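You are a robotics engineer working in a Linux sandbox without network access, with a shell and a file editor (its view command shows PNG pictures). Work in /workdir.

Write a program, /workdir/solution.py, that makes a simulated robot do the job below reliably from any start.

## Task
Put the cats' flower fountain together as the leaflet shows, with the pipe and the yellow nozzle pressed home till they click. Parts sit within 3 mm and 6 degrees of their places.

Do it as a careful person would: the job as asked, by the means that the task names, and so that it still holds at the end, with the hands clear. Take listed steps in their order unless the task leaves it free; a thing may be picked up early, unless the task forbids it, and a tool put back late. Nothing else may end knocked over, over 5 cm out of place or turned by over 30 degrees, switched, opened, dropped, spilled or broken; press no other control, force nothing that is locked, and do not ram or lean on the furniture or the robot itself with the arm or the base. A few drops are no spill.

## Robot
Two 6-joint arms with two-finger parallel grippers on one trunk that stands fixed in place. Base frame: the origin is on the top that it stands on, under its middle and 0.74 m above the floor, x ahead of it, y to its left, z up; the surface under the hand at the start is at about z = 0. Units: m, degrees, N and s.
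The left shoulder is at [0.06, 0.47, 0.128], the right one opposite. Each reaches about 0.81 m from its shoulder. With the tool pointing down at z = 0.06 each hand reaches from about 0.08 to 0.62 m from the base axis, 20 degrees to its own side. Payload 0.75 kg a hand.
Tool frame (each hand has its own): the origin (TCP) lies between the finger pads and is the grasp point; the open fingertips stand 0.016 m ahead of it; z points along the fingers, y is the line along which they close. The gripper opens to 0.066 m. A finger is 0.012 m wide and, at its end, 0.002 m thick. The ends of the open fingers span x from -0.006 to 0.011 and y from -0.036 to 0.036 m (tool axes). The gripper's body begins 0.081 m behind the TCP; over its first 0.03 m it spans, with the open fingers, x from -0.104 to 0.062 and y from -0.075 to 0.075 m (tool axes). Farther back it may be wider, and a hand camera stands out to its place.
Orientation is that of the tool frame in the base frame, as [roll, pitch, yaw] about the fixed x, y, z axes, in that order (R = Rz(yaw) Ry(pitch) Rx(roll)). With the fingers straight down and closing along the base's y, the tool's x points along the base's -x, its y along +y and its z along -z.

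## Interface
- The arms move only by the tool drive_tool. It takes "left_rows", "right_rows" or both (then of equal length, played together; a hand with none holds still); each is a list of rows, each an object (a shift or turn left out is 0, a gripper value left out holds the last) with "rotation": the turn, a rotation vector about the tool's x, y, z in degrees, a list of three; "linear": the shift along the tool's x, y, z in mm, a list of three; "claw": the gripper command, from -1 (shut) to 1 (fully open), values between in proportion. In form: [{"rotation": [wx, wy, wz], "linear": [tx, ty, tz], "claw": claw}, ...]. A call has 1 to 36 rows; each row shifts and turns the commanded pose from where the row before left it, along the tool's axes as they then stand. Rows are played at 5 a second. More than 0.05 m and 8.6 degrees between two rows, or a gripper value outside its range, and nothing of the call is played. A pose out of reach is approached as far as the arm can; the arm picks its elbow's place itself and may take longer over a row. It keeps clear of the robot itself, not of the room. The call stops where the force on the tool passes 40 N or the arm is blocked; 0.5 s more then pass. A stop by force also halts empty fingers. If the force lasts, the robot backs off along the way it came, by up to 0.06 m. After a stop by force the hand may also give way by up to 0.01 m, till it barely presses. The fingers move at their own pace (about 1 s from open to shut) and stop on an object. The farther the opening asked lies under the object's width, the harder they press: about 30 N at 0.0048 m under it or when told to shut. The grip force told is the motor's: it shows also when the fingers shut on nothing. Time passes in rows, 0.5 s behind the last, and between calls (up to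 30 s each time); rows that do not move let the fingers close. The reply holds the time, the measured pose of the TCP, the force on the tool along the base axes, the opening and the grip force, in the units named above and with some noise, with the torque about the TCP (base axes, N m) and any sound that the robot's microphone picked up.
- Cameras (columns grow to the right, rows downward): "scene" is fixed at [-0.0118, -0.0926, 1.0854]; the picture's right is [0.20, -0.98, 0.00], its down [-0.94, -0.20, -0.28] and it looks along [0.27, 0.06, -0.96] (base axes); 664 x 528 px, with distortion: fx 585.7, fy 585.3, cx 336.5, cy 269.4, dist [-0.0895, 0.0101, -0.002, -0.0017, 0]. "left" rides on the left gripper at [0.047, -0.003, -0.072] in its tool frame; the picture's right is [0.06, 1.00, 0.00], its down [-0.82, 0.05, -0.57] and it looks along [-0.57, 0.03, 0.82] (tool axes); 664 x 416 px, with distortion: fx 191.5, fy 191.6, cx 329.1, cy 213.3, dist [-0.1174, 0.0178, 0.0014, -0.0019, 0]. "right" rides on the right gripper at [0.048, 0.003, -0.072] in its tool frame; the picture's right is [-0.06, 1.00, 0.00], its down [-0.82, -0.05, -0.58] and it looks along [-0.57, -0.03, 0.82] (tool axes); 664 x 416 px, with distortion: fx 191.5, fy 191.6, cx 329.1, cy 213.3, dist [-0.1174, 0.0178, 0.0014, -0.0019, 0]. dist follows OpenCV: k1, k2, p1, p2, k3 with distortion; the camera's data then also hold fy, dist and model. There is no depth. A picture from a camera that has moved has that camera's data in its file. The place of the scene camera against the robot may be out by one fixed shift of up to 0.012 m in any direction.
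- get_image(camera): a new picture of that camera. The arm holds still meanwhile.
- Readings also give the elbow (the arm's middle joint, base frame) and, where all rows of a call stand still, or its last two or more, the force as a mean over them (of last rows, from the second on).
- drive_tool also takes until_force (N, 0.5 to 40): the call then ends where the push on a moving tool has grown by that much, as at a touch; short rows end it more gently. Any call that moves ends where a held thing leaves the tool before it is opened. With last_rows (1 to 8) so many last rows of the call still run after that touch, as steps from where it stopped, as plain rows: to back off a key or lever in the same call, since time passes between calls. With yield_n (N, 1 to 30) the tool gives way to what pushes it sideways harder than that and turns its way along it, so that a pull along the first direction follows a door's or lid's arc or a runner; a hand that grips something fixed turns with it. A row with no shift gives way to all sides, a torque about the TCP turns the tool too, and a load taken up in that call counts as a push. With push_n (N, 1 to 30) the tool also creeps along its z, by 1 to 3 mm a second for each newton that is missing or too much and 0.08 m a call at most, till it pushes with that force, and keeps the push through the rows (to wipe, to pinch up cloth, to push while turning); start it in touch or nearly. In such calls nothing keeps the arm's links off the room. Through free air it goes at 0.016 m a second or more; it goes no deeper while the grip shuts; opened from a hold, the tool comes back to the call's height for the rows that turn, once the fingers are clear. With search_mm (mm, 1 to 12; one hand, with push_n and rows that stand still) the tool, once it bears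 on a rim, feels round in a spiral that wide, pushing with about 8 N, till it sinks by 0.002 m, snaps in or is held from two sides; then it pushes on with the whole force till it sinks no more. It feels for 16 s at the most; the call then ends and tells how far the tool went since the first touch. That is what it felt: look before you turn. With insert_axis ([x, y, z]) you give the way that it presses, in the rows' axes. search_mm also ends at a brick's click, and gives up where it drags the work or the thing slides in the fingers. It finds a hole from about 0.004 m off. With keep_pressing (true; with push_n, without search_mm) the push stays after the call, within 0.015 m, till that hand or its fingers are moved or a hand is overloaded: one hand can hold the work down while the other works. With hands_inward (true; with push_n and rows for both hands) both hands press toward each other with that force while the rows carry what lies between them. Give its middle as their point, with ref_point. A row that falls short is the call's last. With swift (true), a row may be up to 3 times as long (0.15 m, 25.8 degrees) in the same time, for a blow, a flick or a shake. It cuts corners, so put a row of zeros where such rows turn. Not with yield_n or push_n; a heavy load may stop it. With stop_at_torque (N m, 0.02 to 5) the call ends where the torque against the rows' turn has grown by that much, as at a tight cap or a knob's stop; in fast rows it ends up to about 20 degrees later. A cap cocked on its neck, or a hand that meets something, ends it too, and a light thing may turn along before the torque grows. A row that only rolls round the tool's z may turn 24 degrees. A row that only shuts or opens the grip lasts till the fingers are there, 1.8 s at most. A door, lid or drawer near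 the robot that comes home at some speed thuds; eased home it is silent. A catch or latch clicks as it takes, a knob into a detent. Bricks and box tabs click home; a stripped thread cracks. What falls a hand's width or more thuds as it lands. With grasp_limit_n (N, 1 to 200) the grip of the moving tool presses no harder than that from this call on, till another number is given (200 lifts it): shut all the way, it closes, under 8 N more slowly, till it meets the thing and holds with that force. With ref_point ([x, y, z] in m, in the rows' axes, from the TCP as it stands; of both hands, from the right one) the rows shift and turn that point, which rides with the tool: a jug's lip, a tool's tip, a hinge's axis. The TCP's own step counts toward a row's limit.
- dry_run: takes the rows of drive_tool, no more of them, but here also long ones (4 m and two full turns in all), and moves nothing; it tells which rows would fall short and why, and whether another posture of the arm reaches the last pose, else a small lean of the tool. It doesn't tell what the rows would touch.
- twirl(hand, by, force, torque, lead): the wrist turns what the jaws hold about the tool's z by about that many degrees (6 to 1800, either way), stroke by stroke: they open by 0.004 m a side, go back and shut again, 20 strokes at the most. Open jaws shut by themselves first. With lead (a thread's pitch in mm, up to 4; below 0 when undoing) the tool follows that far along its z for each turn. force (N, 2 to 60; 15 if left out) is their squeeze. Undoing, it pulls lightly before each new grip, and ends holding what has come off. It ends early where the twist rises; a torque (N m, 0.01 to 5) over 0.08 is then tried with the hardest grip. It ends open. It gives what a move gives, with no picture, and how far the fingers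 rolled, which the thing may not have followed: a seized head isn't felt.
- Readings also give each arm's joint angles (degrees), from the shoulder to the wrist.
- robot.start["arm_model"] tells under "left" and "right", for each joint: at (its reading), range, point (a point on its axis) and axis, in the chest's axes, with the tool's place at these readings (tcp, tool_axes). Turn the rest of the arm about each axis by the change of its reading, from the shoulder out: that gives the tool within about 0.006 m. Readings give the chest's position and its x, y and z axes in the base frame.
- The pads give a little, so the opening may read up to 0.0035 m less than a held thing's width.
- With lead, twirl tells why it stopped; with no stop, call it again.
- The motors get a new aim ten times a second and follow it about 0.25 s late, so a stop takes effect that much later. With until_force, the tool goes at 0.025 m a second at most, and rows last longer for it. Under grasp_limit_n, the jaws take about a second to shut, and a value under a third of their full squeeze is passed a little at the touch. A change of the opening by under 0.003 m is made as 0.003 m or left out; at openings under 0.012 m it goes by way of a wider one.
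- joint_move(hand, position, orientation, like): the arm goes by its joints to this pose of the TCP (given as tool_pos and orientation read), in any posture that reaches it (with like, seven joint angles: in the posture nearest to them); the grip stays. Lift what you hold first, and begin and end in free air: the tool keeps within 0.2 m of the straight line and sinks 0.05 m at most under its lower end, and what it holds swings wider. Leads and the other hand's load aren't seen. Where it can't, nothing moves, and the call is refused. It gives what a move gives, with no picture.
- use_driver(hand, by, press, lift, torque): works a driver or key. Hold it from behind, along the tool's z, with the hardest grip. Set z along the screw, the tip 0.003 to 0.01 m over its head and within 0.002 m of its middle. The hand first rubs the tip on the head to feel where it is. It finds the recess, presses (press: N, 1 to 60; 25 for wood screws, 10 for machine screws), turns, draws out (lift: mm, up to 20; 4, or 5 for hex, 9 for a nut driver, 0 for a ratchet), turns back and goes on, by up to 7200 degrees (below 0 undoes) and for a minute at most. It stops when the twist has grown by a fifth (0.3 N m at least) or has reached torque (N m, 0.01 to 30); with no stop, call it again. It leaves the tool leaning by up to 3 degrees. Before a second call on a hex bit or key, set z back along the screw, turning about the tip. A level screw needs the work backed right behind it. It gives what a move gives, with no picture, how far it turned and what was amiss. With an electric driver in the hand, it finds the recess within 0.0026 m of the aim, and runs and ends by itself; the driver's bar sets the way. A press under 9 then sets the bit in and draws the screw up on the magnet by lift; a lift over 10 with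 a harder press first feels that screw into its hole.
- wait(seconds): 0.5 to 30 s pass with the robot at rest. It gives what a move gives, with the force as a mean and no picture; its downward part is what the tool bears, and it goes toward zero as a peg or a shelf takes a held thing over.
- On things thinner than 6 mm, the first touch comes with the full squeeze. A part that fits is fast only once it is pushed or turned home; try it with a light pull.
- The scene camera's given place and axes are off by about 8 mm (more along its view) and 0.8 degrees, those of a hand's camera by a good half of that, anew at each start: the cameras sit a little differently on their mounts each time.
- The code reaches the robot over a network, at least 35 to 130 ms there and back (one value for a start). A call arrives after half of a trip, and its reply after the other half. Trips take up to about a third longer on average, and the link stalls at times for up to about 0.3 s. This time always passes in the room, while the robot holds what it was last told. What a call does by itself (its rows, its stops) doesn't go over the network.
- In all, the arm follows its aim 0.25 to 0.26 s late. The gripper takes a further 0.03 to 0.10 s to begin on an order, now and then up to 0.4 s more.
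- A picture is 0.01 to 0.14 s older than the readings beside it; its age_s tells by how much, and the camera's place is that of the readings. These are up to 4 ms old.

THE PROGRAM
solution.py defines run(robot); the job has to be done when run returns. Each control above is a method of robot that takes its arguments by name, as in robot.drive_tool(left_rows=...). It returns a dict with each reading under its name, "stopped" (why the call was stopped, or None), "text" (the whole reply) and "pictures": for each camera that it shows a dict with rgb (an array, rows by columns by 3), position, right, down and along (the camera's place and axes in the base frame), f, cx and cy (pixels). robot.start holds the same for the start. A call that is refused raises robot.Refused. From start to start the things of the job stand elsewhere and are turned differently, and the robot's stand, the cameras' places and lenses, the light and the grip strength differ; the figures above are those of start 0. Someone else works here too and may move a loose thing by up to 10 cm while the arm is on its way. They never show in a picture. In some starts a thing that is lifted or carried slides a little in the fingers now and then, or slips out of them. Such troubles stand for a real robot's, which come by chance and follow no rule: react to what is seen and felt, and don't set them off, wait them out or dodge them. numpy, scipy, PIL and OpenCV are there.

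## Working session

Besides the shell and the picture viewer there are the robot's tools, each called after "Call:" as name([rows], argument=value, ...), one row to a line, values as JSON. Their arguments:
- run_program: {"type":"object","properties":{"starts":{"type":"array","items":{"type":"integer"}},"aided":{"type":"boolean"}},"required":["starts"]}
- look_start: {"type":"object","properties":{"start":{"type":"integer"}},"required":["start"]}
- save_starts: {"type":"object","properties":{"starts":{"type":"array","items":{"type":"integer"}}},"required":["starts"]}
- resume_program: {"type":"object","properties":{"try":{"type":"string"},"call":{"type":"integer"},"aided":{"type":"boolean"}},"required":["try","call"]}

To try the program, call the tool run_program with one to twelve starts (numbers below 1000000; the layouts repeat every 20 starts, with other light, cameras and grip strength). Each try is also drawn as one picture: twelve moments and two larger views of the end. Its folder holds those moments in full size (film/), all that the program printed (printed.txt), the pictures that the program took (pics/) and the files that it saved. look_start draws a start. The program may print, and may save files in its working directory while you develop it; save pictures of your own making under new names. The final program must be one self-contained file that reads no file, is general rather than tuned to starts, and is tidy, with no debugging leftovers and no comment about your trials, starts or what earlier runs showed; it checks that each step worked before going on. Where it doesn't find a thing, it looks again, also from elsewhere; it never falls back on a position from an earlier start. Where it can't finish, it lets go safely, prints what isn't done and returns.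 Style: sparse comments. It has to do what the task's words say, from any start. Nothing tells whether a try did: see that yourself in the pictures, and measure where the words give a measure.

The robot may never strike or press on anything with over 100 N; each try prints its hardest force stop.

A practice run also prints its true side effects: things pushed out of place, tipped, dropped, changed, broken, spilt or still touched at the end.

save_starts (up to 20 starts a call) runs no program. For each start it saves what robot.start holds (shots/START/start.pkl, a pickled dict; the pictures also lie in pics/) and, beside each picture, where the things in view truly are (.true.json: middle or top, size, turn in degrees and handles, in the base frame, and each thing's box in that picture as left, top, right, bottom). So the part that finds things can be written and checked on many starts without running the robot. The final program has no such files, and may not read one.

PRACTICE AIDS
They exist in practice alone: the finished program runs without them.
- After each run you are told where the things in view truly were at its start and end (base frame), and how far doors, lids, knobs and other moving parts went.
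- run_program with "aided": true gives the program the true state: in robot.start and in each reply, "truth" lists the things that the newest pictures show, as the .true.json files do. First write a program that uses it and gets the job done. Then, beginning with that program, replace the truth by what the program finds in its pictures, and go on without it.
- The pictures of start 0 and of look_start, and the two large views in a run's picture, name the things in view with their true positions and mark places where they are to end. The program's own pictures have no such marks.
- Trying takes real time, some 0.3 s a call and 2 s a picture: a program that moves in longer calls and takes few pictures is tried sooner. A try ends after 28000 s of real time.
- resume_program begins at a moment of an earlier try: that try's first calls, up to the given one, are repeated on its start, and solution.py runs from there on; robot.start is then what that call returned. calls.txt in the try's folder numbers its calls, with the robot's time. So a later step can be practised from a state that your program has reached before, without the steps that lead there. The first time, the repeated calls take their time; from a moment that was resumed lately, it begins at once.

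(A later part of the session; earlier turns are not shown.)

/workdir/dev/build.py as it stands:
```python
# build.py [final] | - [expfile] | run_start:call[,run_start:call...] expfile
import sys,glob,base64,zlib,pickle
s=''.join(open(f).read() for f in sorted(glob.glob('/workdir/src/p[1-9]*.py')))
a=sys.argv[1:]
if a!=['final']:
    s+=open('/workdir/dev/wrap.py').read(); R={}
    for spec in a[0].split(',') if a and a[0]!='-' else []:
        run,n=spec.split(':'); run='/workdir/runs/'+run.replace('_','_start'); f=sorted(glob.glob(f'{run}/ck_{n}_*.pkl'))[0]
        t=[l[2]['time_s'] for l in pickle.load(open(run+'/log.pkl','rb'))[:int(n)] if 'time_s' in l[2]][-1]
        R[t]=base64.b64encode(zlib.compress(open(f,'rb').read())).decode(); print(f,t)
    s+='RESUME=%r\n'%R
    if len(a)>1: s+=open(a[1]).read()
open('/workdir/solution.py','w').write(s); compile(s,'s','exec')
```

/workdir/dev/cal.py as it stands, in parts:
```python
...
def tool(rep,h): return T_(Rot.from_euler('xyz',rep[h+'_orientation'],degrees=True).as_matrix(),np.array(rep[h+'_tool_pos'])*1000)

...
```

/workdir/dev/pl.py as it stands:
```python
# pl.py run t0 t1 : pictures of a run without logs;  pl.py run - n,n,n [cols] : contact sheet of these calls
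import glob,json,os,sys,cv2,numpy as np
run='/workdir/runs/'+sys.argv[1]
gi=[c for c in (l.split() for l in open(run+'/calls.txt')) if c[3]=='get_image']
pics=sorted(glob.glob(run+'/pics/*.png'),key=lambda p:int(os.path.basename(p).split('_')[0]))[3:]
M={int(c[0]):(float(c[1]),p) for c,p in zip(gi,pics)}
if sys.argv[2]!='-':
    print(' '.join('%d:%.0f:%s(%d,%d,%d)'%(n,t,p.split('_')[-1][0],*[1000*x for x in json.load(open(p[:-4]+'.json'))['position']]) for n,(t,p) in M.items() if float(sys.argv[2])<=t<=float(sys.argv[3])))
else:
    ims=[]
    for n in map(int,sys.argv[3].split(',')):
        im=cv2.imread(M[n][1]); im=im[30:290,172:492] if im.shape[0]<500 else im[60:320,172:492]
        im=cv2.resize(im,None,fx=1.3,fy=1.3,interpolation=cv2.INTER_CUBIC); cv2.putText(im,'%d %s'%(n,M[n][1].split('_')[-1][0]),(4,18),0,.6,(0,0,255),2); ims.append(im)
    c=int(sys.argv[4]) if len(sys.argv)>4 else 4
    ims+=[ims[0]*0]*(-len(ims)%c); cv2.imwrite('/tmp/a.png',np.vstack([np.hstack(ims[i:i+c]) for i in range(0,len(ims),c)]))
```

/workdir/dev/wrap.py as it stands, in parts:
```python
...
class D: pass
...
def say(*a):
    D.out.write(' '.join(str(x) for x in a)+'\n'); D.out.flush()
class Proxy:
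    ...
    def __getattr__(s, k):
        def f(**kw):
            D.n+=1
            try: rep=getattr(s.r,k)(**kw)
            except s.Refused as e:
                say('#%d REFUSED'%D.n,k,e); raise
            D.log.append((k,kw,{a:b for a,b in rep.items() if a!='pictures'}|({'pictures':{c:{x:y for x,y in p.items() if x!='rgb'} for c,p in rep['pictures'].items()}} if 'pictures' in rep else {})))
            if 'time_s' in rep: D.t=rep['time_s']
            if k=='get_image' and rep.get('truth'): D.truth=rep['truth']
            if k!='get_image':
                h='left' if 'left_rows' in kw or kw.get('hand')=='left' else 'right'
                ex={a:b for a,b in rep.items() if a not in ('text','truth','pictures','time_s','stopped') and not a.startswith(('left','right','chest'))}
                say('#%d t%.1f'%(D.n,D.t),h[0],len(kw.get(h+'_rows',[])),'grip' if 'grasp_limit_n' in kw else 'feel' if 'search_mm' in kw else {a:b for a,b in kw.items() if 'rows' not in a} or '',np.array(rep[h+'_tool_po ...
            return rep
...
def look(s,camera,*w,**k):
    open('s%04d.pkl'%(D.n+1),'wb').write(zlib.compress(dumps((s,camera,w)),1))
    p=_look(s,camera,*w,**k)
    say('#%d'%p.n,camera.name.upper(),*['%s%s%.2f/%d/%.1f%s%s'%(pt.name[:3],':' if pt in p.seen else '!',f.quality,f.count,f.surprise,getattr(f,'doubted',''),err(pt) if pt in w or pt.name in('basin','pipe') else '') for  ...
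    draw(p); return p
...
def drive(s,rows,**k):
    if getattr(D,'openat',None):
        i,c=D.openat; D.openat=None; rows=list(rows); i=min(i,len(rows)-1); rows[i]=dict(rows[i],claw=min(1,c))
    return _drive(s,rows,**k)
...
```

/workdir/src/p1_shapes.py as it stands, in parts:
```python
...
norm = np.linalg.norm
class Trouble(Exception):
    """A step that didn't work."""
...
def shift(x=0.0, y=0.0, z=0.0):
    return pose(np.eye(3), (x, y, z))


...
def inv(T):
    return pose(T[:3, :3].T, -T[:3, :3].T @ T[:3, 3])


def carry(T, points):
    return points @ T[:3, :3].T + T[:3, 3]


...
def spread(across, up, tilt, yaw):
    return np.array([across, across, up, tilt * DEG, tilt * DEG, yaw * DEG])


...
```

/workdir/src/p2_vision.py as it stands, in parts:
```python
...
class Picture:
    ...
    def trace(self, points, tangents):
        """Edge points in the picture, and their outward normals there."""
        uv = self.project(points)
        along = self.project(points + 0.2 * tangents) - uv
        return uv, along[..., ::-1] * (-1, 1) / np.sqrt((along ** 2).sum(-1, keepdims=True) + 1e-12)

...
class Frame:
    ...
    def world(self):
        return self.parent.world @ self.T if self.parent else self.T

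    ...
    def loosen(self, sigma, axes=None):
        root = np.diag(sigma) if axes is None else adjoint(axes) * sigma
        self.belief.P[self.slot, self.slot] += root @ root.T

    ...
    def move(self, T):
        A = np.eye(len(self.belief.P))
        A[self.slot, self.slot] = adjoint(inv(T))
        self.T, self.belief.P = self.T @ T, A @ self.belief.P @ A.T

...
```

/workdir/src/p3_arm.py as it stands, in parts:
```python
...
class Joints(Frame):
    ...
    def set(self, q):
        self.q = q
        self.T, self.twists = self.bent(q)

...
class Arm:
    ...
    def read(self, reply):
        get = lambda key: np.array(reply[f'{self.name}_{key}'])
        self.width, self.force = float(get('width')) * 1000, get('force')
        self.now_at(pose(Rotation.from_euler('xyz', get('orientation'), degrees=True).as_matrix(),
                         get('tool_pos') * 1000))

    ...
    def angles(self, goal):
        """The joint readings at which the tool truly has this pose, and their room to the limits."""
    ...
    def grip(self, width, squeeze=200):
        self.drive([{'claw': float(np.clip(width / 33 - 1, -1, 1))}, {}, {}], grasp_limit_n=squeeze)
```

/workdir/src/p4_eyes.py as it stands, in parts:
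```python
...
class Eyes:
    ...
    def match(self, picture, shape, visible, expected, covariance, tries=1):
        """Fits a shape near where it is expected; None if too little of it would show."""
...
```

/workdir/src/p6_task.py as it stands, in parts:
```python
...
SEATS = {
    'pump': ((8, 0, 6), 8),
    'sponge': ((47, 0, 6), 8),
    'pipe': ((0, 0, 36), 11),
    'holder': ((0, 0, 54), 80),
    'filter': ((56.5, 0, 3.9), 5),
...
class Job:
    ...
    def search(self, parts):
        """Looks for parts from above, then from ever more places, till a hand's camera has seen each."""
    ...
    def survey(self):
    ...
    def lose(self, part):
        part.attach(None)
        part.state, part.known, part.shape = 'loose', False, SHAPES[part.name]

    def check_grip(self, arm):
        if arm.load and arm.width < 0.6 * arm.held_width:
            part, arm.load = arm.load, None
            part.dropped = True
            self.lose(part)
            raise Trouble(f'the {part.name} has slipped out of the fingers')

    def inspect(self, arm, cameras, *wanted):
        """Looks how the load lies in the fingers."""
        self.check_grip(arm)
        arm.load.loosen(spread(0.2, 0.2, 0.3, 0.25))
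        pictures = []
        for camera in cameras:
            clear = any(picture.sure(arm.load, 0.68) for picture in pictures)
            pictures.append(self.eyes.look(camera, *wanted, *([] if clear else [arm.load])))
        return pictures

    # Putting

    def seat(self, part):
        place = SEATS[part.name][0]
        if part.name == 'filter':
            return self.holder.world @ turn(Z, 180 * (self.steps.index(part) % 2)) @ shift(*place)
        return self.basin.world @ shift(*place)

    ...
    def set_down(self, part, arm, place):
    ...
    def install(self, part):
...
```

View /tmp/a.png

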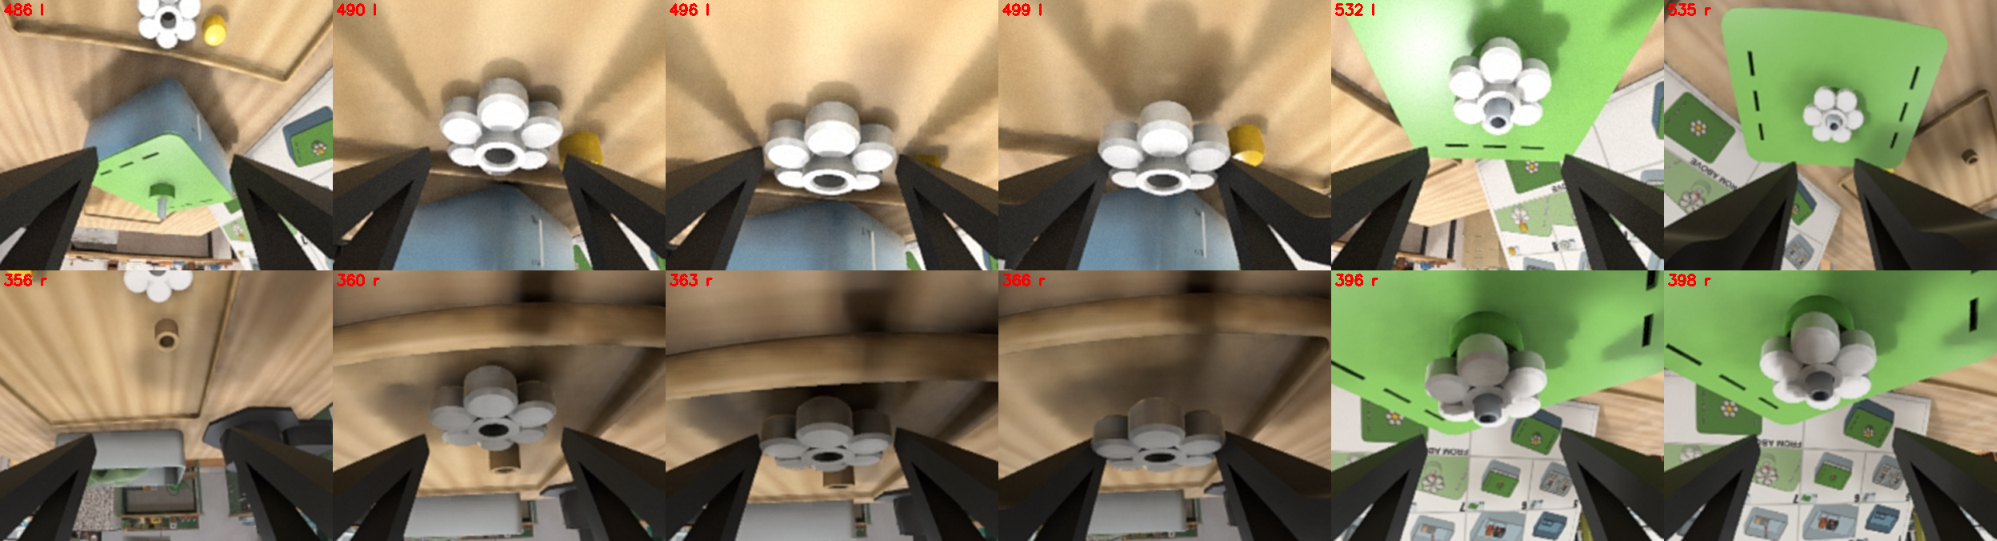

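```bash
cd /workdir && python3 dev/pl.py 040_start300 50 620
```

```text
24:50:l(232,242,255) 25:52:s(84,-64,1110) 27:54:l(228,357,234) 30:63:l(256,267,201) 32:65:l(257,269,130) 35:73:s(84,-64,1110) 37:79:l(264,364,228) 39:86:l(246,451,205) 41:91:l(185,326,202) 42:105:l(186,325,204) 45:111:l(232,349,225) 47:114:l(231,351,150) 49:116:l(230,351,118) 51:118:l(230,351,106) 52:119:l(230,351,106) 57:127:s(84,-64,1110) 59:133:l(296,519,231) 61:140:l(225,575,209) 63:145:l(261,443,207) 65:162:l(246,371,238) 67:167:l(270,325,239) 69:174:l(268,412,217) 71:179:l(190,298,212) 73:197:l(264,323,245) 75:202:l(284,265,235) 77:209:l(291,353,211) 79:214:l(199,252,207) 81:232:l(250,454,247) 83:237:l(240,477,250) 85:244:l(175,551,223) 87:249:l(187,396,220) 89:265:l(174,331,247) 91:270:l(210,304,243) 93:277:l(227,388,220) 95:282:l(127,296,216) 97:299:l(151,457,246) 99:305:l(135,405,233) 101:312:l(112,564,311) 103:318:l(13,406,330) 105:333:l(370,317,245) 107:340:l(387,524,285) 109:346:l(366,583,192) 111:349:l(374,491,194) 113:356:l(363,451,247) 115:361:l(365,459,233) 117:368:l(344,529,214) 119:373:l(342,389,213) 121:388:l(274,183,245) 123:394:l(296,167,232) 125:400:l(318,252,210) 127:406:l(210,166,207) 129:426:l(182,186,244) 131:431:l(208,153,234) 135:444:s(84,-64,1110) 137:452:l(231,192,226) 139:458:l(264,276,203) 141:463:l(147,202,200) 142:475:l(147,201,201) 144:479:s(84,-64,1110) 146:484:l(328,147,222) 148:488:l(353,210,208) 150:493:l(274,148,206) 151:496:l(273,148,206) 154:502:l(203,117,203) 156:505:l(203,116,129) 158:507:l(203,115,96) 160:509:l(204,116,83) 161:510:l(204,116,82) 164:514:l(204,115,106) 167:522:l(323,4,196) 169:526:l(319,8,106) 171:528:l(320,7,96) 177:538:l(321,3,91) 179:540:l(322,2,97) 191:562:l(323,3,86) 195:568:l(323,1,114) 197:570:l(323,0,187) 200:575:l(248,331,222) 202:578:l(249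,332,145) 204:580:l(248,329,110) 206:582:l(249,329,100) 209:584:l(249,330,100) 212:589:l(251,328,127) 215:595:l(303,19,212) 217:599:l(298,30,116) 219:601:l(300,27,118)
```

```bash
cd /workdir && python3 - <<'E'
import glob,os,cv2,numpy as np
run='/workdir/runs/040_start300'
gi=[c for c in (l.split() for l in open(run+'/calls.txt')) if c[3]=='get_image']
pics=sorted(glob.glob(run+'/pics/*.png'),key=lambda p:int(os.path.basename(p).split('_')[0]))[3:]
M={int(c[0]):p for c,p in zip(gi,pics)}
ims=[]
for n in (25,35,57,135,144):
    im=cv2.resize(cv2.imread(M[n])[130:310,60:280],None,fx=2.2,fy=2.2,interpolation=cv2.INTER_CUBIC); cv2.putText(im,str(n),(4,18),0,.6,(0,0,255),2); ims.append(im)
h,w=ims[0].shape[:2]
for n in (121,131,146):
    im=cv2.resize(cv2.imread(M[n])[0:300,150:516],(w,h),interpolation=cv2.INTER_CUBIC); cv2.putText(im,str(n),(4,18),0,.6,(0,0,255),2); ims.append(im)
cv2.imwrite('/tmp/a.png',np.vstack([np.hstack(ims[:4]),np.hstack(ims[4:])]))
E
```

```text
(no output)
```

View /tmp/a.png

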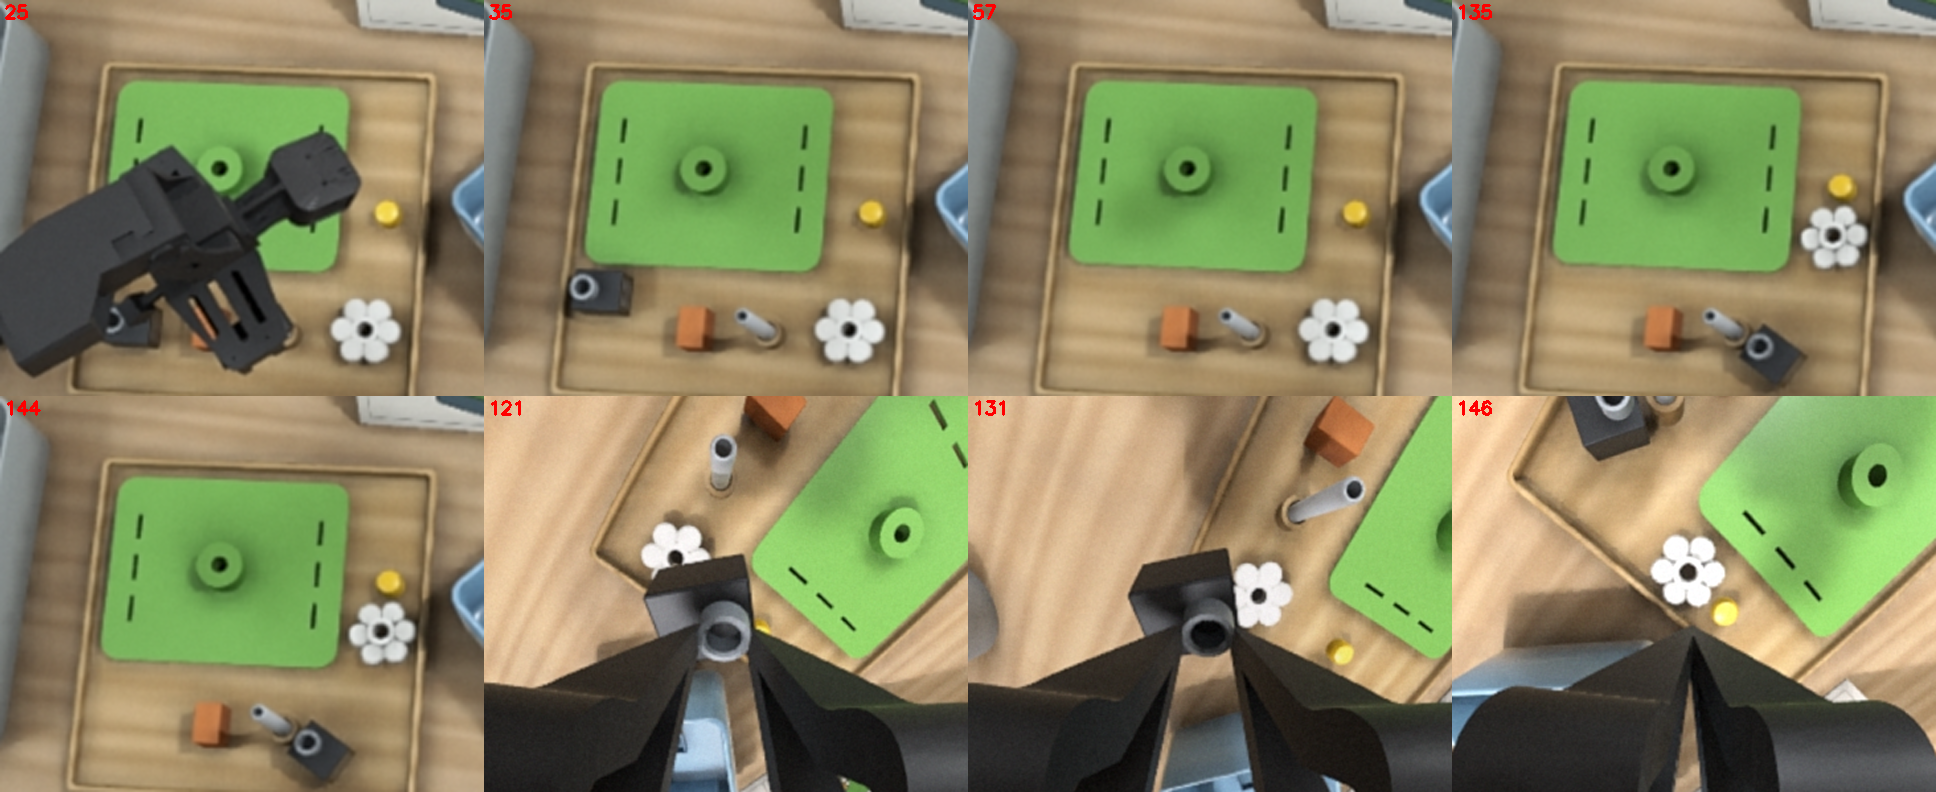

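```bash
cd /workdir && python3 - <<'E'
# widths while a part is held, over all logged runs: lowest ratio to the width at the grip
import glob,re,collections
R=collections.defaultdict(list); odd=[]
for f in sorted(glob.glob('runs/0[234]*/trace.txt')):
    held={}; cur=None
    L=open(f).read().split('\n')
    for i,l in enumerate(L):
        m=re.match(r'== advance (\w+)',l)
        if m: cur=m.group(1)
        m=re.match(r'#(\d+) t\S+ ([lr]) \d+ (grip)?.* w([\d.]+)',l)
        if not m: continue
        h,w=m.group(2),float(m.group(4))
        if m.group(3):
            if h in held:
                c,w0,ws,n=held.pop(h)
                if ws:
                    R[c].append(min(ws)/w0)
                    if min(ws)/w0<.85 and ws[-1]>2: odd.append((f[5:17],n,c,w0,sorted(set(ws))[:3],ws[-1]))
            prev=[x for x in L[max(0,i-3):i] if re.match(r'#\d+ (LEFT|RIGHT)',x)]
            if prev and L[i-1].startswith('#') and re.match(r'#\d+ (LEFT|RIGHT)',L[i-1]) and w>5: held[h]=(cur,w,[],m.group(1))
        elif h in held: held[h][2].append(w)
import numpy as np
for c,v in R.items(): v=np.array(v); print(c,len(v),np.sort(v[v>.05])[:8].round(2),'out',(v<=.05).sum())
for o in odd: print(o)
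E
```

```text
pump 164 [1. 1. 1. 1. 1. 1. 1. 1.] out 8
sponge 144 [0.87 0.89 0.89 0.89 0.89 0.89 0.89 0.9 ] out 0
pipe 112 [0.96 0.96 0.96 0.96 0.96 0.97 0.98 0.98] out 0
holder 96 [0.98 1.   1.   1.   1.   1.   1.   1.  ] out 6
filter 179 [0.98 0.98 0.99 1.   1.   1.   1.   1.  ] out 2
cover 91 [0.99 1.   1.   1.   1.   1.   1.   1.  ] out 4
flower 116 [0.99 0.99 0.99 0.99 0.99 0.99 0.99 0.99] out 0
nozzle 96 [0.85 0.96 0.97 0.98 0.98 0.99 0.99 0.99] out 0
('024_start168', '1043', 'nozzle', 20.9, [17.7, 17.9, 19.0], 17.7)
```

```bash
cd /workdir && grep -H "TRUE" runs/*/trace.txt | awk -F: '{print $1}' | uniq -c | wc -l; python3 - <<'E'
import glob,re,collections
for f in sorted(glob.glob('runs/*/trace.txt')):
    cur=None; seen=[]
    for l in open(f):
        m=re.match(r'== recover (\w+)',l)
        if m: cur=m.group(1); new=True
        m=re.search(r'TRUE \((\[.*\]), (\d+)\)',l)
        if m and cur and new: seen.append((cur,m.group(1),m.group(2))); new=False
    s=[x for x in seen if x[0] in('flower','nozzle')]
    if s: print(f[5:17],s[:3])
E
python3 - <<'E'
import glob,os,cv2,numpy as np
def pic(run,n):
    run='/workdir/runs/'+run
    gi=[c for c in (l.split() for l in open(run+'/calls.txt')) if c[3]=='get_image']
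    pics=sorted(glob.glob(run+'/pics/*.png'),key=lambda p:int(os.path.basename(p).split('_')[0]))[3:]
    return cv2.imread({int(c[0]):p for c,p in zip(gi,pics)}[n])
ims=[cv2.resize(pic(r,n)[y:y+130,255:405],None,fx=4,fy=4,interpolation=cv2.INTER_CUBIC) for r,n,y in (('040_start300',496,100),('040_start300',532,50),('041_start240',0,0))[:2]]
import re
L=open('/workdir/runs/041_start240/trace.txt').read(); a=L[L.index('== advance flower'):L.index('== put flower')]
n=int(re.findall(r'#(\d+) (?:RIGHT|LEFT)',a)[-2])
ims.append(cv2.resize(pic('041_start240',n)[100:230,255:405],None,fx=4,fy=4,interpolation=cv2.INTER_CUBIC))
cv2.imwrite('/tmp/a.png',np.hstack(ims))
E
```

```text
56
018_start121 [('nozzle', '[0.318, 0.048, 0.098]', '0')]
018_start122 [('nozzle', '[0.362, 0.007, 0.098]', '0')]
018_start123 [('flower', '[0.277, 0.164, 0.014]', '0'), ('nozzle', '[0.318, 0.159, 0.016]', '90'), ('nozzle', '[0.139, -0.096, 0.011]', '90')]
018_start124 [('flower', '[0.242, 0.075, 0.021]', '163'), ('flower', '[0.201, -0.01, 0.009]', '180')]
021_start131 [('flower', '[0.322, 0.144, 0.014]', '0')]
022_start149 [('nozzle', '[0.317, 0.186, 0.014]', '0')]
023_start152 [('flower', '[0.269, 0.143, 0.014]', '0')]
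023_start153 [('nozzle', '[0.361, 0.095, 0.014]', '0')]
023_start156 [('flower', '[0.271, 0.178, 0.014]', '0'), ('nozzle', '[0.38, 0.166, 0.014]', '0')]
023_start158 [('flower', '[0.287, 0.134, 0.025]', '150')]
023_start160 [('flower', '[0.317, 0.212, 0.014]', '0')]
024_start163 [('nozzle', '[0.384, 0.153, 0.014]', '0')]
024_start164 [('flower', '[0.266, 0.126, 0.014]', '0')]
024_start165 [('flower', '[0.25, -0.067, 0.098]', '180')]
024_start166 [('flower', '[0.272, 0.295, 0.014]', '0'), ('nozzle', '[0.366, 0.256, 0.014]', '0')]
024_start168 [('nozzle', '[0.206, 0.055, 0.011]', '117'), ('nozzle', '[0.145, -0.091, 0.009]', '180'), ('nozzle', '[0.151, 0.039, 0.011]', '116')]
024_start169 [('flower', '[0.274, 0.187, 0.014]', '0')]
024_start170 [('flower', '[0.273, 0.176, 0.014]', '0'), ('nozzle', '[0.374, 0.155, 0.014]', '0')]
```

View /tmp/a.png

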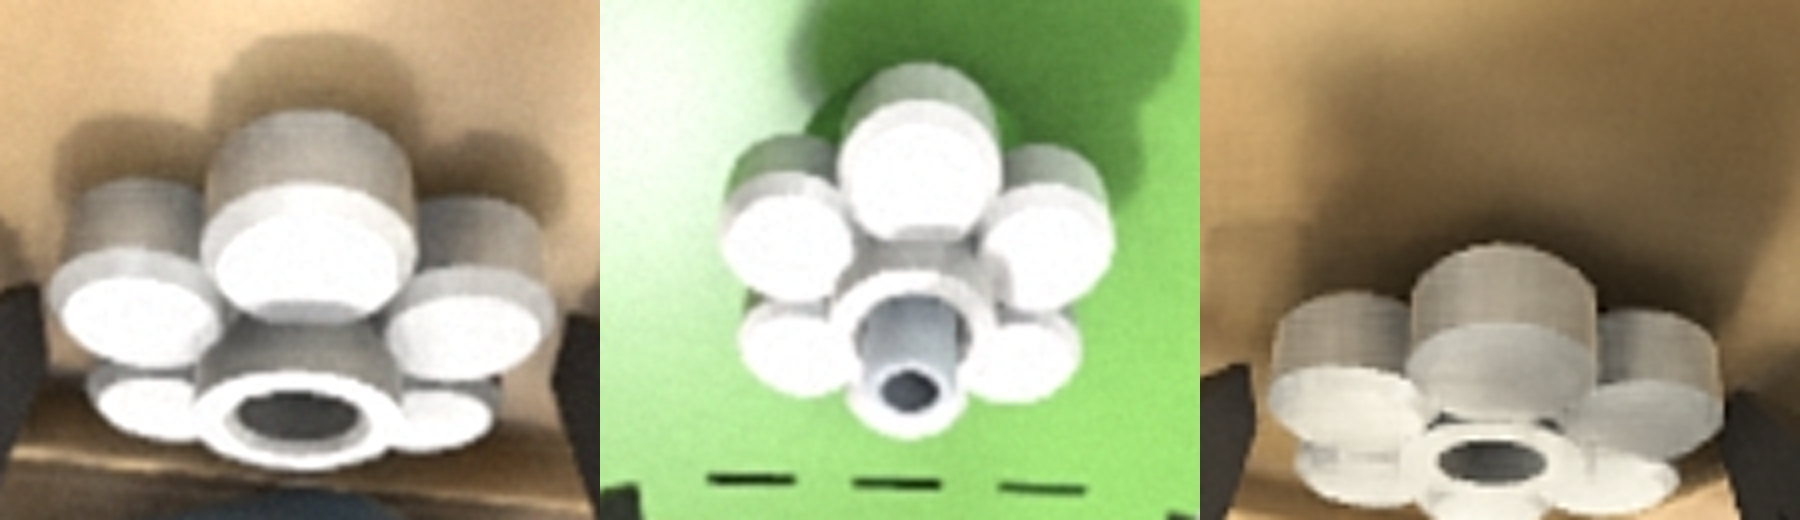

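```bash
cd /workdir && for r in $(ls runs | cut -c1-3 | sort -u); do n=$(ls -d runs/${r}_* | wc -l); inj=$(cat runs/${r}_*/trace.txt 2>/dev/null | grep -c INJECT); [ $n -ge 4 ] && echo "$r n=$n inj=$inj $(cat runs/${r}_*/printed.txt | grep -o 'the [a-z]* has slipped\|the [a-z]* lay askew' | sort | uniq -c | tr -s ' \n' ' ')"; done; grep -n "INJECT" runs/018_start124/trace.txt runs/023_start158/trace.txt runs/024_start165/trace.txt | head -20; grep -c "INJECT DROP flower" runs/*/trace.txt | grep -v ":0"
```

```text
013 n=12 inj=0  2 the pipe has slipped 
018 n=8 inj=21  3 the cover has slipped 6 the filter has slipped 2 the flower has slipped 3 the holder has slipped 3 the nozzle has slipped 3 the pipe has slipped 1 the pump has slipped 2 the sponge has slipped 
021 n=12 inj=0 
022 n=8 inj=8  1 the cover has slipped 1 the pump has slipped 
023 n=10 inj=26  1 the cover has slipped 4 the filter has slipped 3 the flower has slipped 3 the holder has slipped 2 the nozzle has slipped 4 the pipe has slipped 8 the pump has slipped 5 the sponge has slipped 
024 n=10 inj=35  7 the cover has slipped 4 the filter has slipped 5 the flower has slipped 4 the holder has slipped 4 the nozzle has slipped 4 the pipe has slipped 4 the pump has slipped 3 the sponge has slipped 
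025 n=12 inj=0  1 the filter has slipped 1 the holder has slipped 3 the pump has slipped 
030 n=12 inj=0  2 the holder has slipped 
031 n=10 inj=0  1 the filter has slipped 1 the holder has slipped 1 the pump has slipped 
033 n=12 inj=0  1 the cover has slipped 1 the holder has slipped 1 the pump has slipped 
040 n=10 inj=0  1 the cover has slipped 1 the cover lay askew 2 the flower lay askew 2 the pump has slipped 
runs/018_start124/trace.txt:397:== INJECT DROP filter
runs/018_start124/trace.txt:535:== INJECT DROP filter
runs/018_start124/trace.txt:641:== INJECT DROP cover
runs/018_start124/trace.txt:822:== INJECT DROP flower
runs/023_start158/trace.txt:319:== INJECT DROP holder
runs/023_start158/trace.txt:488:== INJECT DROP filter
runs/023_start158/trace.txt:706:== INJECT DROP flower
runs/024_start165/trace.txt:112:== INJECT DROP sponge
runs/024_start165/trace.txt:248:== INJECT DROP pipe
runs/024_start165/trace.txt:824:== INJECT DROP flower
runs/018_start123/trace.txt:1
runs/018_start124/trace.txt:1
runs/023_start152/trace.txt:1
runs/023_start156/trace.txt:1
runs/023_start158/trace.txt:1
runs/024_start164/trace.txt:1
runs/024_start165/trace.txt:1
runs/024_start166/trace.txt:1
runs/024_start169/trace.txt:1
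runs/024_start170/trace.txt:1
```

```bash
cd /workdir && python3 - <<'E'
p='src/p6_task.py'; s=open(p).read()
old=s[s.index('    def check_grip(self, arm):'):s.index('    def inspect(self, arm')]
new='''    def check_grip(self, arm):
        part = arm.load
        if not part or arm.width > 0.7 * arm.held_width:
            return
        arm.drive([{}] * 5)
        part.dropped, place = True, carry(inv(self.seat(part)), part.world[:3, 3])
        if arm.width > 4 and (norm(place[:2]) > 10 or place[2] > SEATS[part.name][1]):
            # It still hangs at the fingertips.
            slid = carry(part.world, part.shape.hull)[:, 2].max() - carry(arm.tool.world, 11 * Z)[2]
            arm.held_width = arm.width
            part.move(shift(*-max(0, slid) * part.world[2, :3]))
            part.loosen(spread(2, 3, 5, 5))
            self.set_down(part, arm, part.origin)
        else:
            arm.load = None
            arm.grip(part.grasp.opening)
        self.lose(part)
        raise Trouble(f'the {part.name} has slipped in the fingers')

'''
open(p,'w').write(s.replace(old,new))
E
cat > dev/x_hang.py <<'E'
# stages a pump that hangs by its outlet; stops after the sponge
_hold2,_follow2=Job.hold,Arm.follow
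def hold(s,arm,part,grasp):
    _hold2(s,arm,part,grasp)
    if part.name=='pump' and not part.dropped:
        w=arm.held_width; way=part.world[:3,:3]@np.array([-8,0,D.rng.uniform(16,20)])
        arm.grip(grasp.opening+16); _follow2(arm,[arm.angles(shift(z=way[2])@arm.tool.world)[0]]*2); _follow2(arm,[arm.angles(shift(*way[:2])@arm.tool.world)[0]]*2); arm.grip(0)
        arm.held_width=arm.width; D.hang=[w,int(D.rng.integers(1,5))]; say('== INJECT HANG',D.hang,arm.width)
def follow(s,path,**k):
    if s.load and getattr(D,'hang',None):
        D.hang[1]-=1
        if not D.hang[1]:
            s.held_width=D.hang[0]; D.hang=None; return _follow2(s,path[:max(1,int(len(path)*D.rng.uniform(.4,1)))],**k)
    return _follow2(s,path,**k)
Job.hold,Arm.follow=hold,follow
_inspect=Job.inspect
Job.inspect=lambda s,arm,cameras,*w: [s.eyes.look(c,*w) for c in cameras] if getattr(D,'hang',None) else _inspect(s,arm,cameras,*w)
def work(s):
    s.survey()
    for part in s.steps[:2]: s.install(part)
Job.work=work
E
python3 dev/build.py - dev/x_hang.py
```

```text
(no output)
```

Call:
run_program(starts=[241,243,246,252], aided=true)

```text
start 241: the program ran to its end; ended at 408 s after 215 calls; force stops 1, the hardest at 40 N; side effects: none; picture: runs/042_start241/film.png
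truly, at the start (base frame, m): fountain basin middle [0.28, -0.03, 0.043], turned -154.0 degrees; fountain pump middle [0.259, 0.356, 0.026], turned -90.0 degrees; intake sponge middle [0.259, 0.289, 0.02], turned -90.0 degrees; filter holder middle [0.391, -0.375, 0.019], turned -83.0 degrees; carbon filter middle [0.25, -0.325, 0.017], turned 7.0 degrees; carbon filter middle [0.268, -0.46, 0.017], turned 7.0 degrees; fountain cover middle [0.392, 0.292, 0.019], turned -90.0 degrees; fountain flower middle [0.263, 0.162, 0.014], turned -90.0 degrees; riser pipe middle [0.258, 0.229, 0.054], turned -90.0 degrees; yellow nozzle middle [0.363, 0.152, 0.014], turned -90.0 degrees; flower fountain tray middle [0.344, 0.264, 0.013], turned -90.0 degrees; green shorts middle [0.365, 0.562, 0.036], its own corners (two of the hem, then the upper outer ends) [[0.404, 0.61, 0.005], [0.294, 0.59, 0.005], [0.277, 0.613, 0.03], [0.407, 0.653, 0.009]], the middle of its top edge [0.279, 0.57, 0.049], 19% lying open; clothes basket middle [0.355, 0.56, 0.043], turned -90.0 degrees; flower fountain leaflet middle [0.614, 0.025, 0.133], turned -93.0 degrees; flower fountain tray middle [0.346, -0.381, 0.008], turned -83.0 degrees
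truly, at the end (base frame, m): fountain basin middle [0.28, -0.031, 0.043], turned -154.0 degrees; fountain pump middle [0.273, -0.034, 0.027], turned -154.0 degrees; intake sponge middle [0.238, -0.05, 0.021], turned -154.0 degrees; filter holder middle [0.391, -0.375, 0.019], turned -83.0 degrees; carbon filter middle [0.25, -0.325, 0.017], turned 7.0 degrees; carbon filter middle [0.268, -0.46, 0.017], turned 7.0 degrees; fountain cover middle [0.361, 0.261, 0.019], turned -82.0 degrees; fountain flower middle [0.252, 0.115, 0.014], turned -82.0 degrees; riser pipe middle [0.239, 0.187, 0.054], turned -71.0 degrees; yellow nozzle middle [0.353, 0.119, 0.014], turned -82.0 degrees; green shorts middle [0.365, 0.562, 0.036], its own corners (two of the hem, then the upper outer ends) [[0.404, 0.61, 0.005], [0.294, 0.59, 0.005], [0.277, 0.613, 0.03], [0.407, 0.653, 0.009]], the middle of its top edge [0.279, 0.57, 0.049], 19% lying open; flower fountain tray middle [0.346, -0.381, 0.008], turned -83.0 degrees; clothes basket middle [0.355, 0.56, 0.043], turned -90.0 degrees; flower fountain tray middle [0.316, 0.229, 0.013], turned -82.0 degrees
Trouble with the pump: the pump has slipped in the fingers.
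The fountain is put together.
calls 215 t 408.2 cpu 77

start 243: the program ran to its end; ended at 282 s after 153 calls; force stops 0; side effects: none; picture: runs/042_start243/film.png
truly, at the start (base frame, m): fountain basin middle [0.314, -0.039, 0.043], turned -6.0 degrees; fountain pump middle [0.276, 0.359, 0.026], turned -91.0 degrees; intake sponge middle [0.275, 0.292, 0.02], turned -91.0 degrees; filter holder middle [0.393, -0.375, 0.019], turned -92.0 degrees; carbon filter middle [0.262, -0.302, 0.017], turned -2.0 degrees; carbon filter middle [0.258, -0.438, 0.017], turned -2.0 degrees; fountain cover middle [0.408, 0.293, 0.019], turned -91.0 degrees; fountain flower middle [0.279, 0.165, 0.014], turned -91.0 degrees; riser pipe middle [0.275, 0.232, 0.054], turned -91.0 degrees; yellow nozzle middle [0.379, 0.154, 0.014], turned -91.0 degrees; flower fountain tray middle [0.36, 0.266, 0.013], turned -91.0 degrees; flower fountain leaflet middle [0.626, -0.057, 0.133], turned -90.0 degrees; flower fountain tray middle [0.348, -0.373, 0.008], turned -92.0 degrees; green shorts middle [0.364, 0.562, 0.036], its own corners (two of the hem, then the upper outer ends) [[0.404, 0.61, 0.005], [0.294, 0.591, 0.005], [0.277, 0.613, 0.03], [0.407, 0.653, 0.009]], the middle of its top edge [0.279, 0.57, 0.049], 19% lying open; clothes basket middle [0.355, 0.56, 0.043], turned -90.0 degrees
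truly, at the end (base frame, m): fountain basin middle [0.314, -0.039, 0.043], turned -6.0 degrees; fountain pump middle [0.322, -0.04, 0.027], turned -5.0 degrees; intake sponge middle [0.36, -0.044, 0.021], turned -6.0 degrees; filter holder middle [0.393, -0.375, 0.019], turned -92.0 degrees; carbon filter middle [0.262, -0.302, 0.017], turned -2.0 degrees; carbon filter middle [0.258, -0.438, 0.017], turned -2.0 degrees; fountain cover middle [0.408, 0.293, 0.019], turned -91.0 degrees; fountain flower middle [0.279, 0.165, 0.014], turned -91.0 degrees; riser pipe middle [0.275, 0.232, 0.054], turned -91.0 degrees; yellow nozzle middle [0.379, 0.154, 0.014], turned -91.0 degrees; green shorts middle [0.364, 0.562, 0.036], its own corners (two of the hem, then the upper outer ends) [[0.404, 0.61, 0.005], [0.294, 0.591, 0.005], [0.277, 0.613, 0.03], [0.407, 0.653, 0.009]], the middle of its top edge [0.279, 0.57, 0.049], 19% lying open; clothes basket middle [0.355, 0.56, 0.043], turned -90.0 degrees; flower fountain tray middle [0.348, -0.373, 0.008], turned -92.0 degrees; flower fountain tray middle [0.36, 0.266, 0.013], turned -91.0 degrees
Trouble with the pump: the pump has slipped in the fingers.
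The fountain is put together.
calls 153 t 281.5 cpu 39

start 246: the program ran to its end; ended at 278 s after 157 calls; force stops 0; side effects: none; picture: runs/042_start246/film.png
truly, at the start (base frame, m): fountain basin middle [0.288, 0.061, 0.043], turned -99.0 degrees; fountain pump middle [0.265, 0.463, 0.026], turned -91.0 degrees; intake sponge middle [0.263, 0.396, 0.02], turned -91.0 degrees; filter holder middle [0.396, -0.271, 0.019], turned -86.0 degrees; carbon filter middle [0.258, -0.212, 0.017], turned 4.0 degrees; carbon filter middle [0.267, -0.348, 0.017], turned 4.0 degrees; fountain cover middle [0.396, 0.396, 0.019], turned -91.0 degrees; fountain flower middle [0.265, 0.269, 0.014], turned -91.0 degrees; riser pipe middle [0.262, 0.336, 0.054], turned -91.0 degrees; yellow nozzle middle [0.365, 0.257, 0.014], turned -91.0 degrees; flower fountain tray middle [0.347, 0.369, 0.013], turned -91.0 degrees; flower fountain tray middle [0.351, -0.274, 0.008], turned -86.0 degrees; green shorts middle [0.364, 0.662, 0.036], its own corners (two of the hem, then the upper outer ends) [[0.404, 0.71, 0.005], [0.294, 0.691, 0.005], [0.277, 0.713, 0.03], [0.407, 0.753, 0.009]], the middle of its top edge [0.279, 0.67, 0.049], 19% lying open; clothes basket middle [0.355, 0.66, 0.043], turned -90.0 degrees
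truly, at the end (base frame, m): fountain basin middle [0.288, 0.061, 0.043], turned -99.0 degrees; fountain pump middle [0.287, 0.053, 0.027], turned -98.0 degrees; intake sponge middle [0.282, 0.015, 0.021], turned -99.0 degrees; filter holder middle [0.396, -0.271, 0.019], turned -86.0 degrees; carbon filter middle [0.258, -0.212, 0.017], turned 4.0 degrees; carbon filter middle [0.267, -0.348, 0.017], turned 4.0 degrees; fountain cover middle [0.396, 0.396, 0.019], turned -91.0 degrees; fountain flower middle [0.265, 0.269, 0.014], turned -91.0 degrees; riser pipe middle [0.262, 0.341, 0.054], turned -90.0 degrees; yellow nozzle middle [0.365, 0.257, 0.014], turned -91.0 degrees; flower fountain tray middle [0.347, 0.369, 0.013], turned -91.0 degrees; flower fountain tray middle [0.351, -0.274, 0.008], turned -86.0 degrees; green shorts middle [0.364, 0.662, 0.036], its own corners (two of the hem, then the upper outer ends) [[0.404, 0.71, 0.005], [0.294, 0.691, 0.005], [0.277, 0.713, 0.03], [0.407, 0.753, 0.009]], the middle of its top edge [0.279, 0.67, 0.049], 19% lying open; clothes basket middle [0.355, 0.66, 0.043], turned -90.0 degrees
Trouble with the pump: the pump has slipped in the fingers.
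The fountain is put together.
calls 157 t 277.5 cpu 50

start 252: the program ran to its end; ended at 236 s after 133 calls; force stops 0; side effects: none; picture: runs/042_start252/film.png
truly, at the start (base frame, m): fountain basin middle [0.284, -0.047, 0.043], turned -112.0 degrees; fountain pump middle [0.271, 0.337, 0.026], turned -89.0 degrees; intake sponge middle [0.272, 0.27, 0.02], turned -89.0 degrees; filter holder middle [0.395, -0.357, 0.019], turned -91.0 degrees; carbon filter middle [0.263, -0.287, 0.017], turned -1.0 degrees; carbon filter middle [0.261, -0.423, 0.017], turned -1.0 degrees; fountain cover middle [0.405, 0.276, 0.019], turned -89.0 degrees; fountain flower middle [0.28, 0.143, 0.014], turned -89.0 degrees; riser pipe middle [0.273, 0.21, 0.054], turned -89.0 degrees; yellow nozzle middle [0.38, 0.135, 0.014], turned -89.0 degrees; flower fountain tray middle [0.358, 0.247, 0.013], turned -89.0 degrees; flower fountain leaflet middle [0.625, -0.017, 0.133], turned -90.0 degrees; green shorts middle [0.365, 0.562, 0.036], its own corners (two of the hem, then the upper outer ends) [[0.404, 0.61, 0.005], [0.294, 0.59, 0.005], [0.277, 0.613, 0.03], [0.407, 0.653, 0.009]], the middle of its top edge [0.279, 0.57, 0.049], 19% lying open; clothes basket middle [0.355, 0.56, 0.043], turned -90.0 degrees; flower fountain tray middle [0.35, -0.356, 0.008], turned -91.0 degrees
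truly, at the end (base frame, m): fountain basin middle [0.284, -0.047, 0.043], turned -112.0 degrees; fountain pump middle [0.282, -0.055, 0.027], turned -112.0 degrees; intake sponge middle [0.267, -0.091, 0.021], turned -112.0 degrees; filter holder middle [0.395, -0.357, 0.019], turned -91.0 degrees; carbon filter middle [0.263, -0.287, 0.017], turned -1.0 degrees; carbon filter middle [0.261, -0.423, 0.017], turned -1.0 degrees; fountain cover middle [0.405, 0.276, 0.019], turned -89.0 degrees; fountain flower middle [0.28, 0.143, 0.014], turned -89.0 degrees; riser pipe middle [0.273, 0.21, 0.054], turned -89.0 degrees; yellow nozzle middle [0.38, 0.135, 0.014], turned -89.0 degrees; green shorts middle [0.365, 0.562, 0.036], its own corners (two of the hem, then the upper outer ends) [[0.404, 0.61, 0.005], [0.294, 0.59, 0.005], [0.277, 0.613, 0.03], [0.407, 0.653, 0.009]], the middle of its top edge [0.279, 0.57, 0.049], 19% lying open; flower fountain tray middle [0.35, -0.356, 0.008], turned -91.0 degrees; clothes basket middle [0.355, 0.56, 0.043], turned -90.0 degrees; flower fountain tray middle [0.358, 0.247, 0.013], turned -89.0 degrees
Trouble with the pump: the pump has slipped in the fingers.
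The fountain is put together.
calls 133 t 236.2 cpu 38
```

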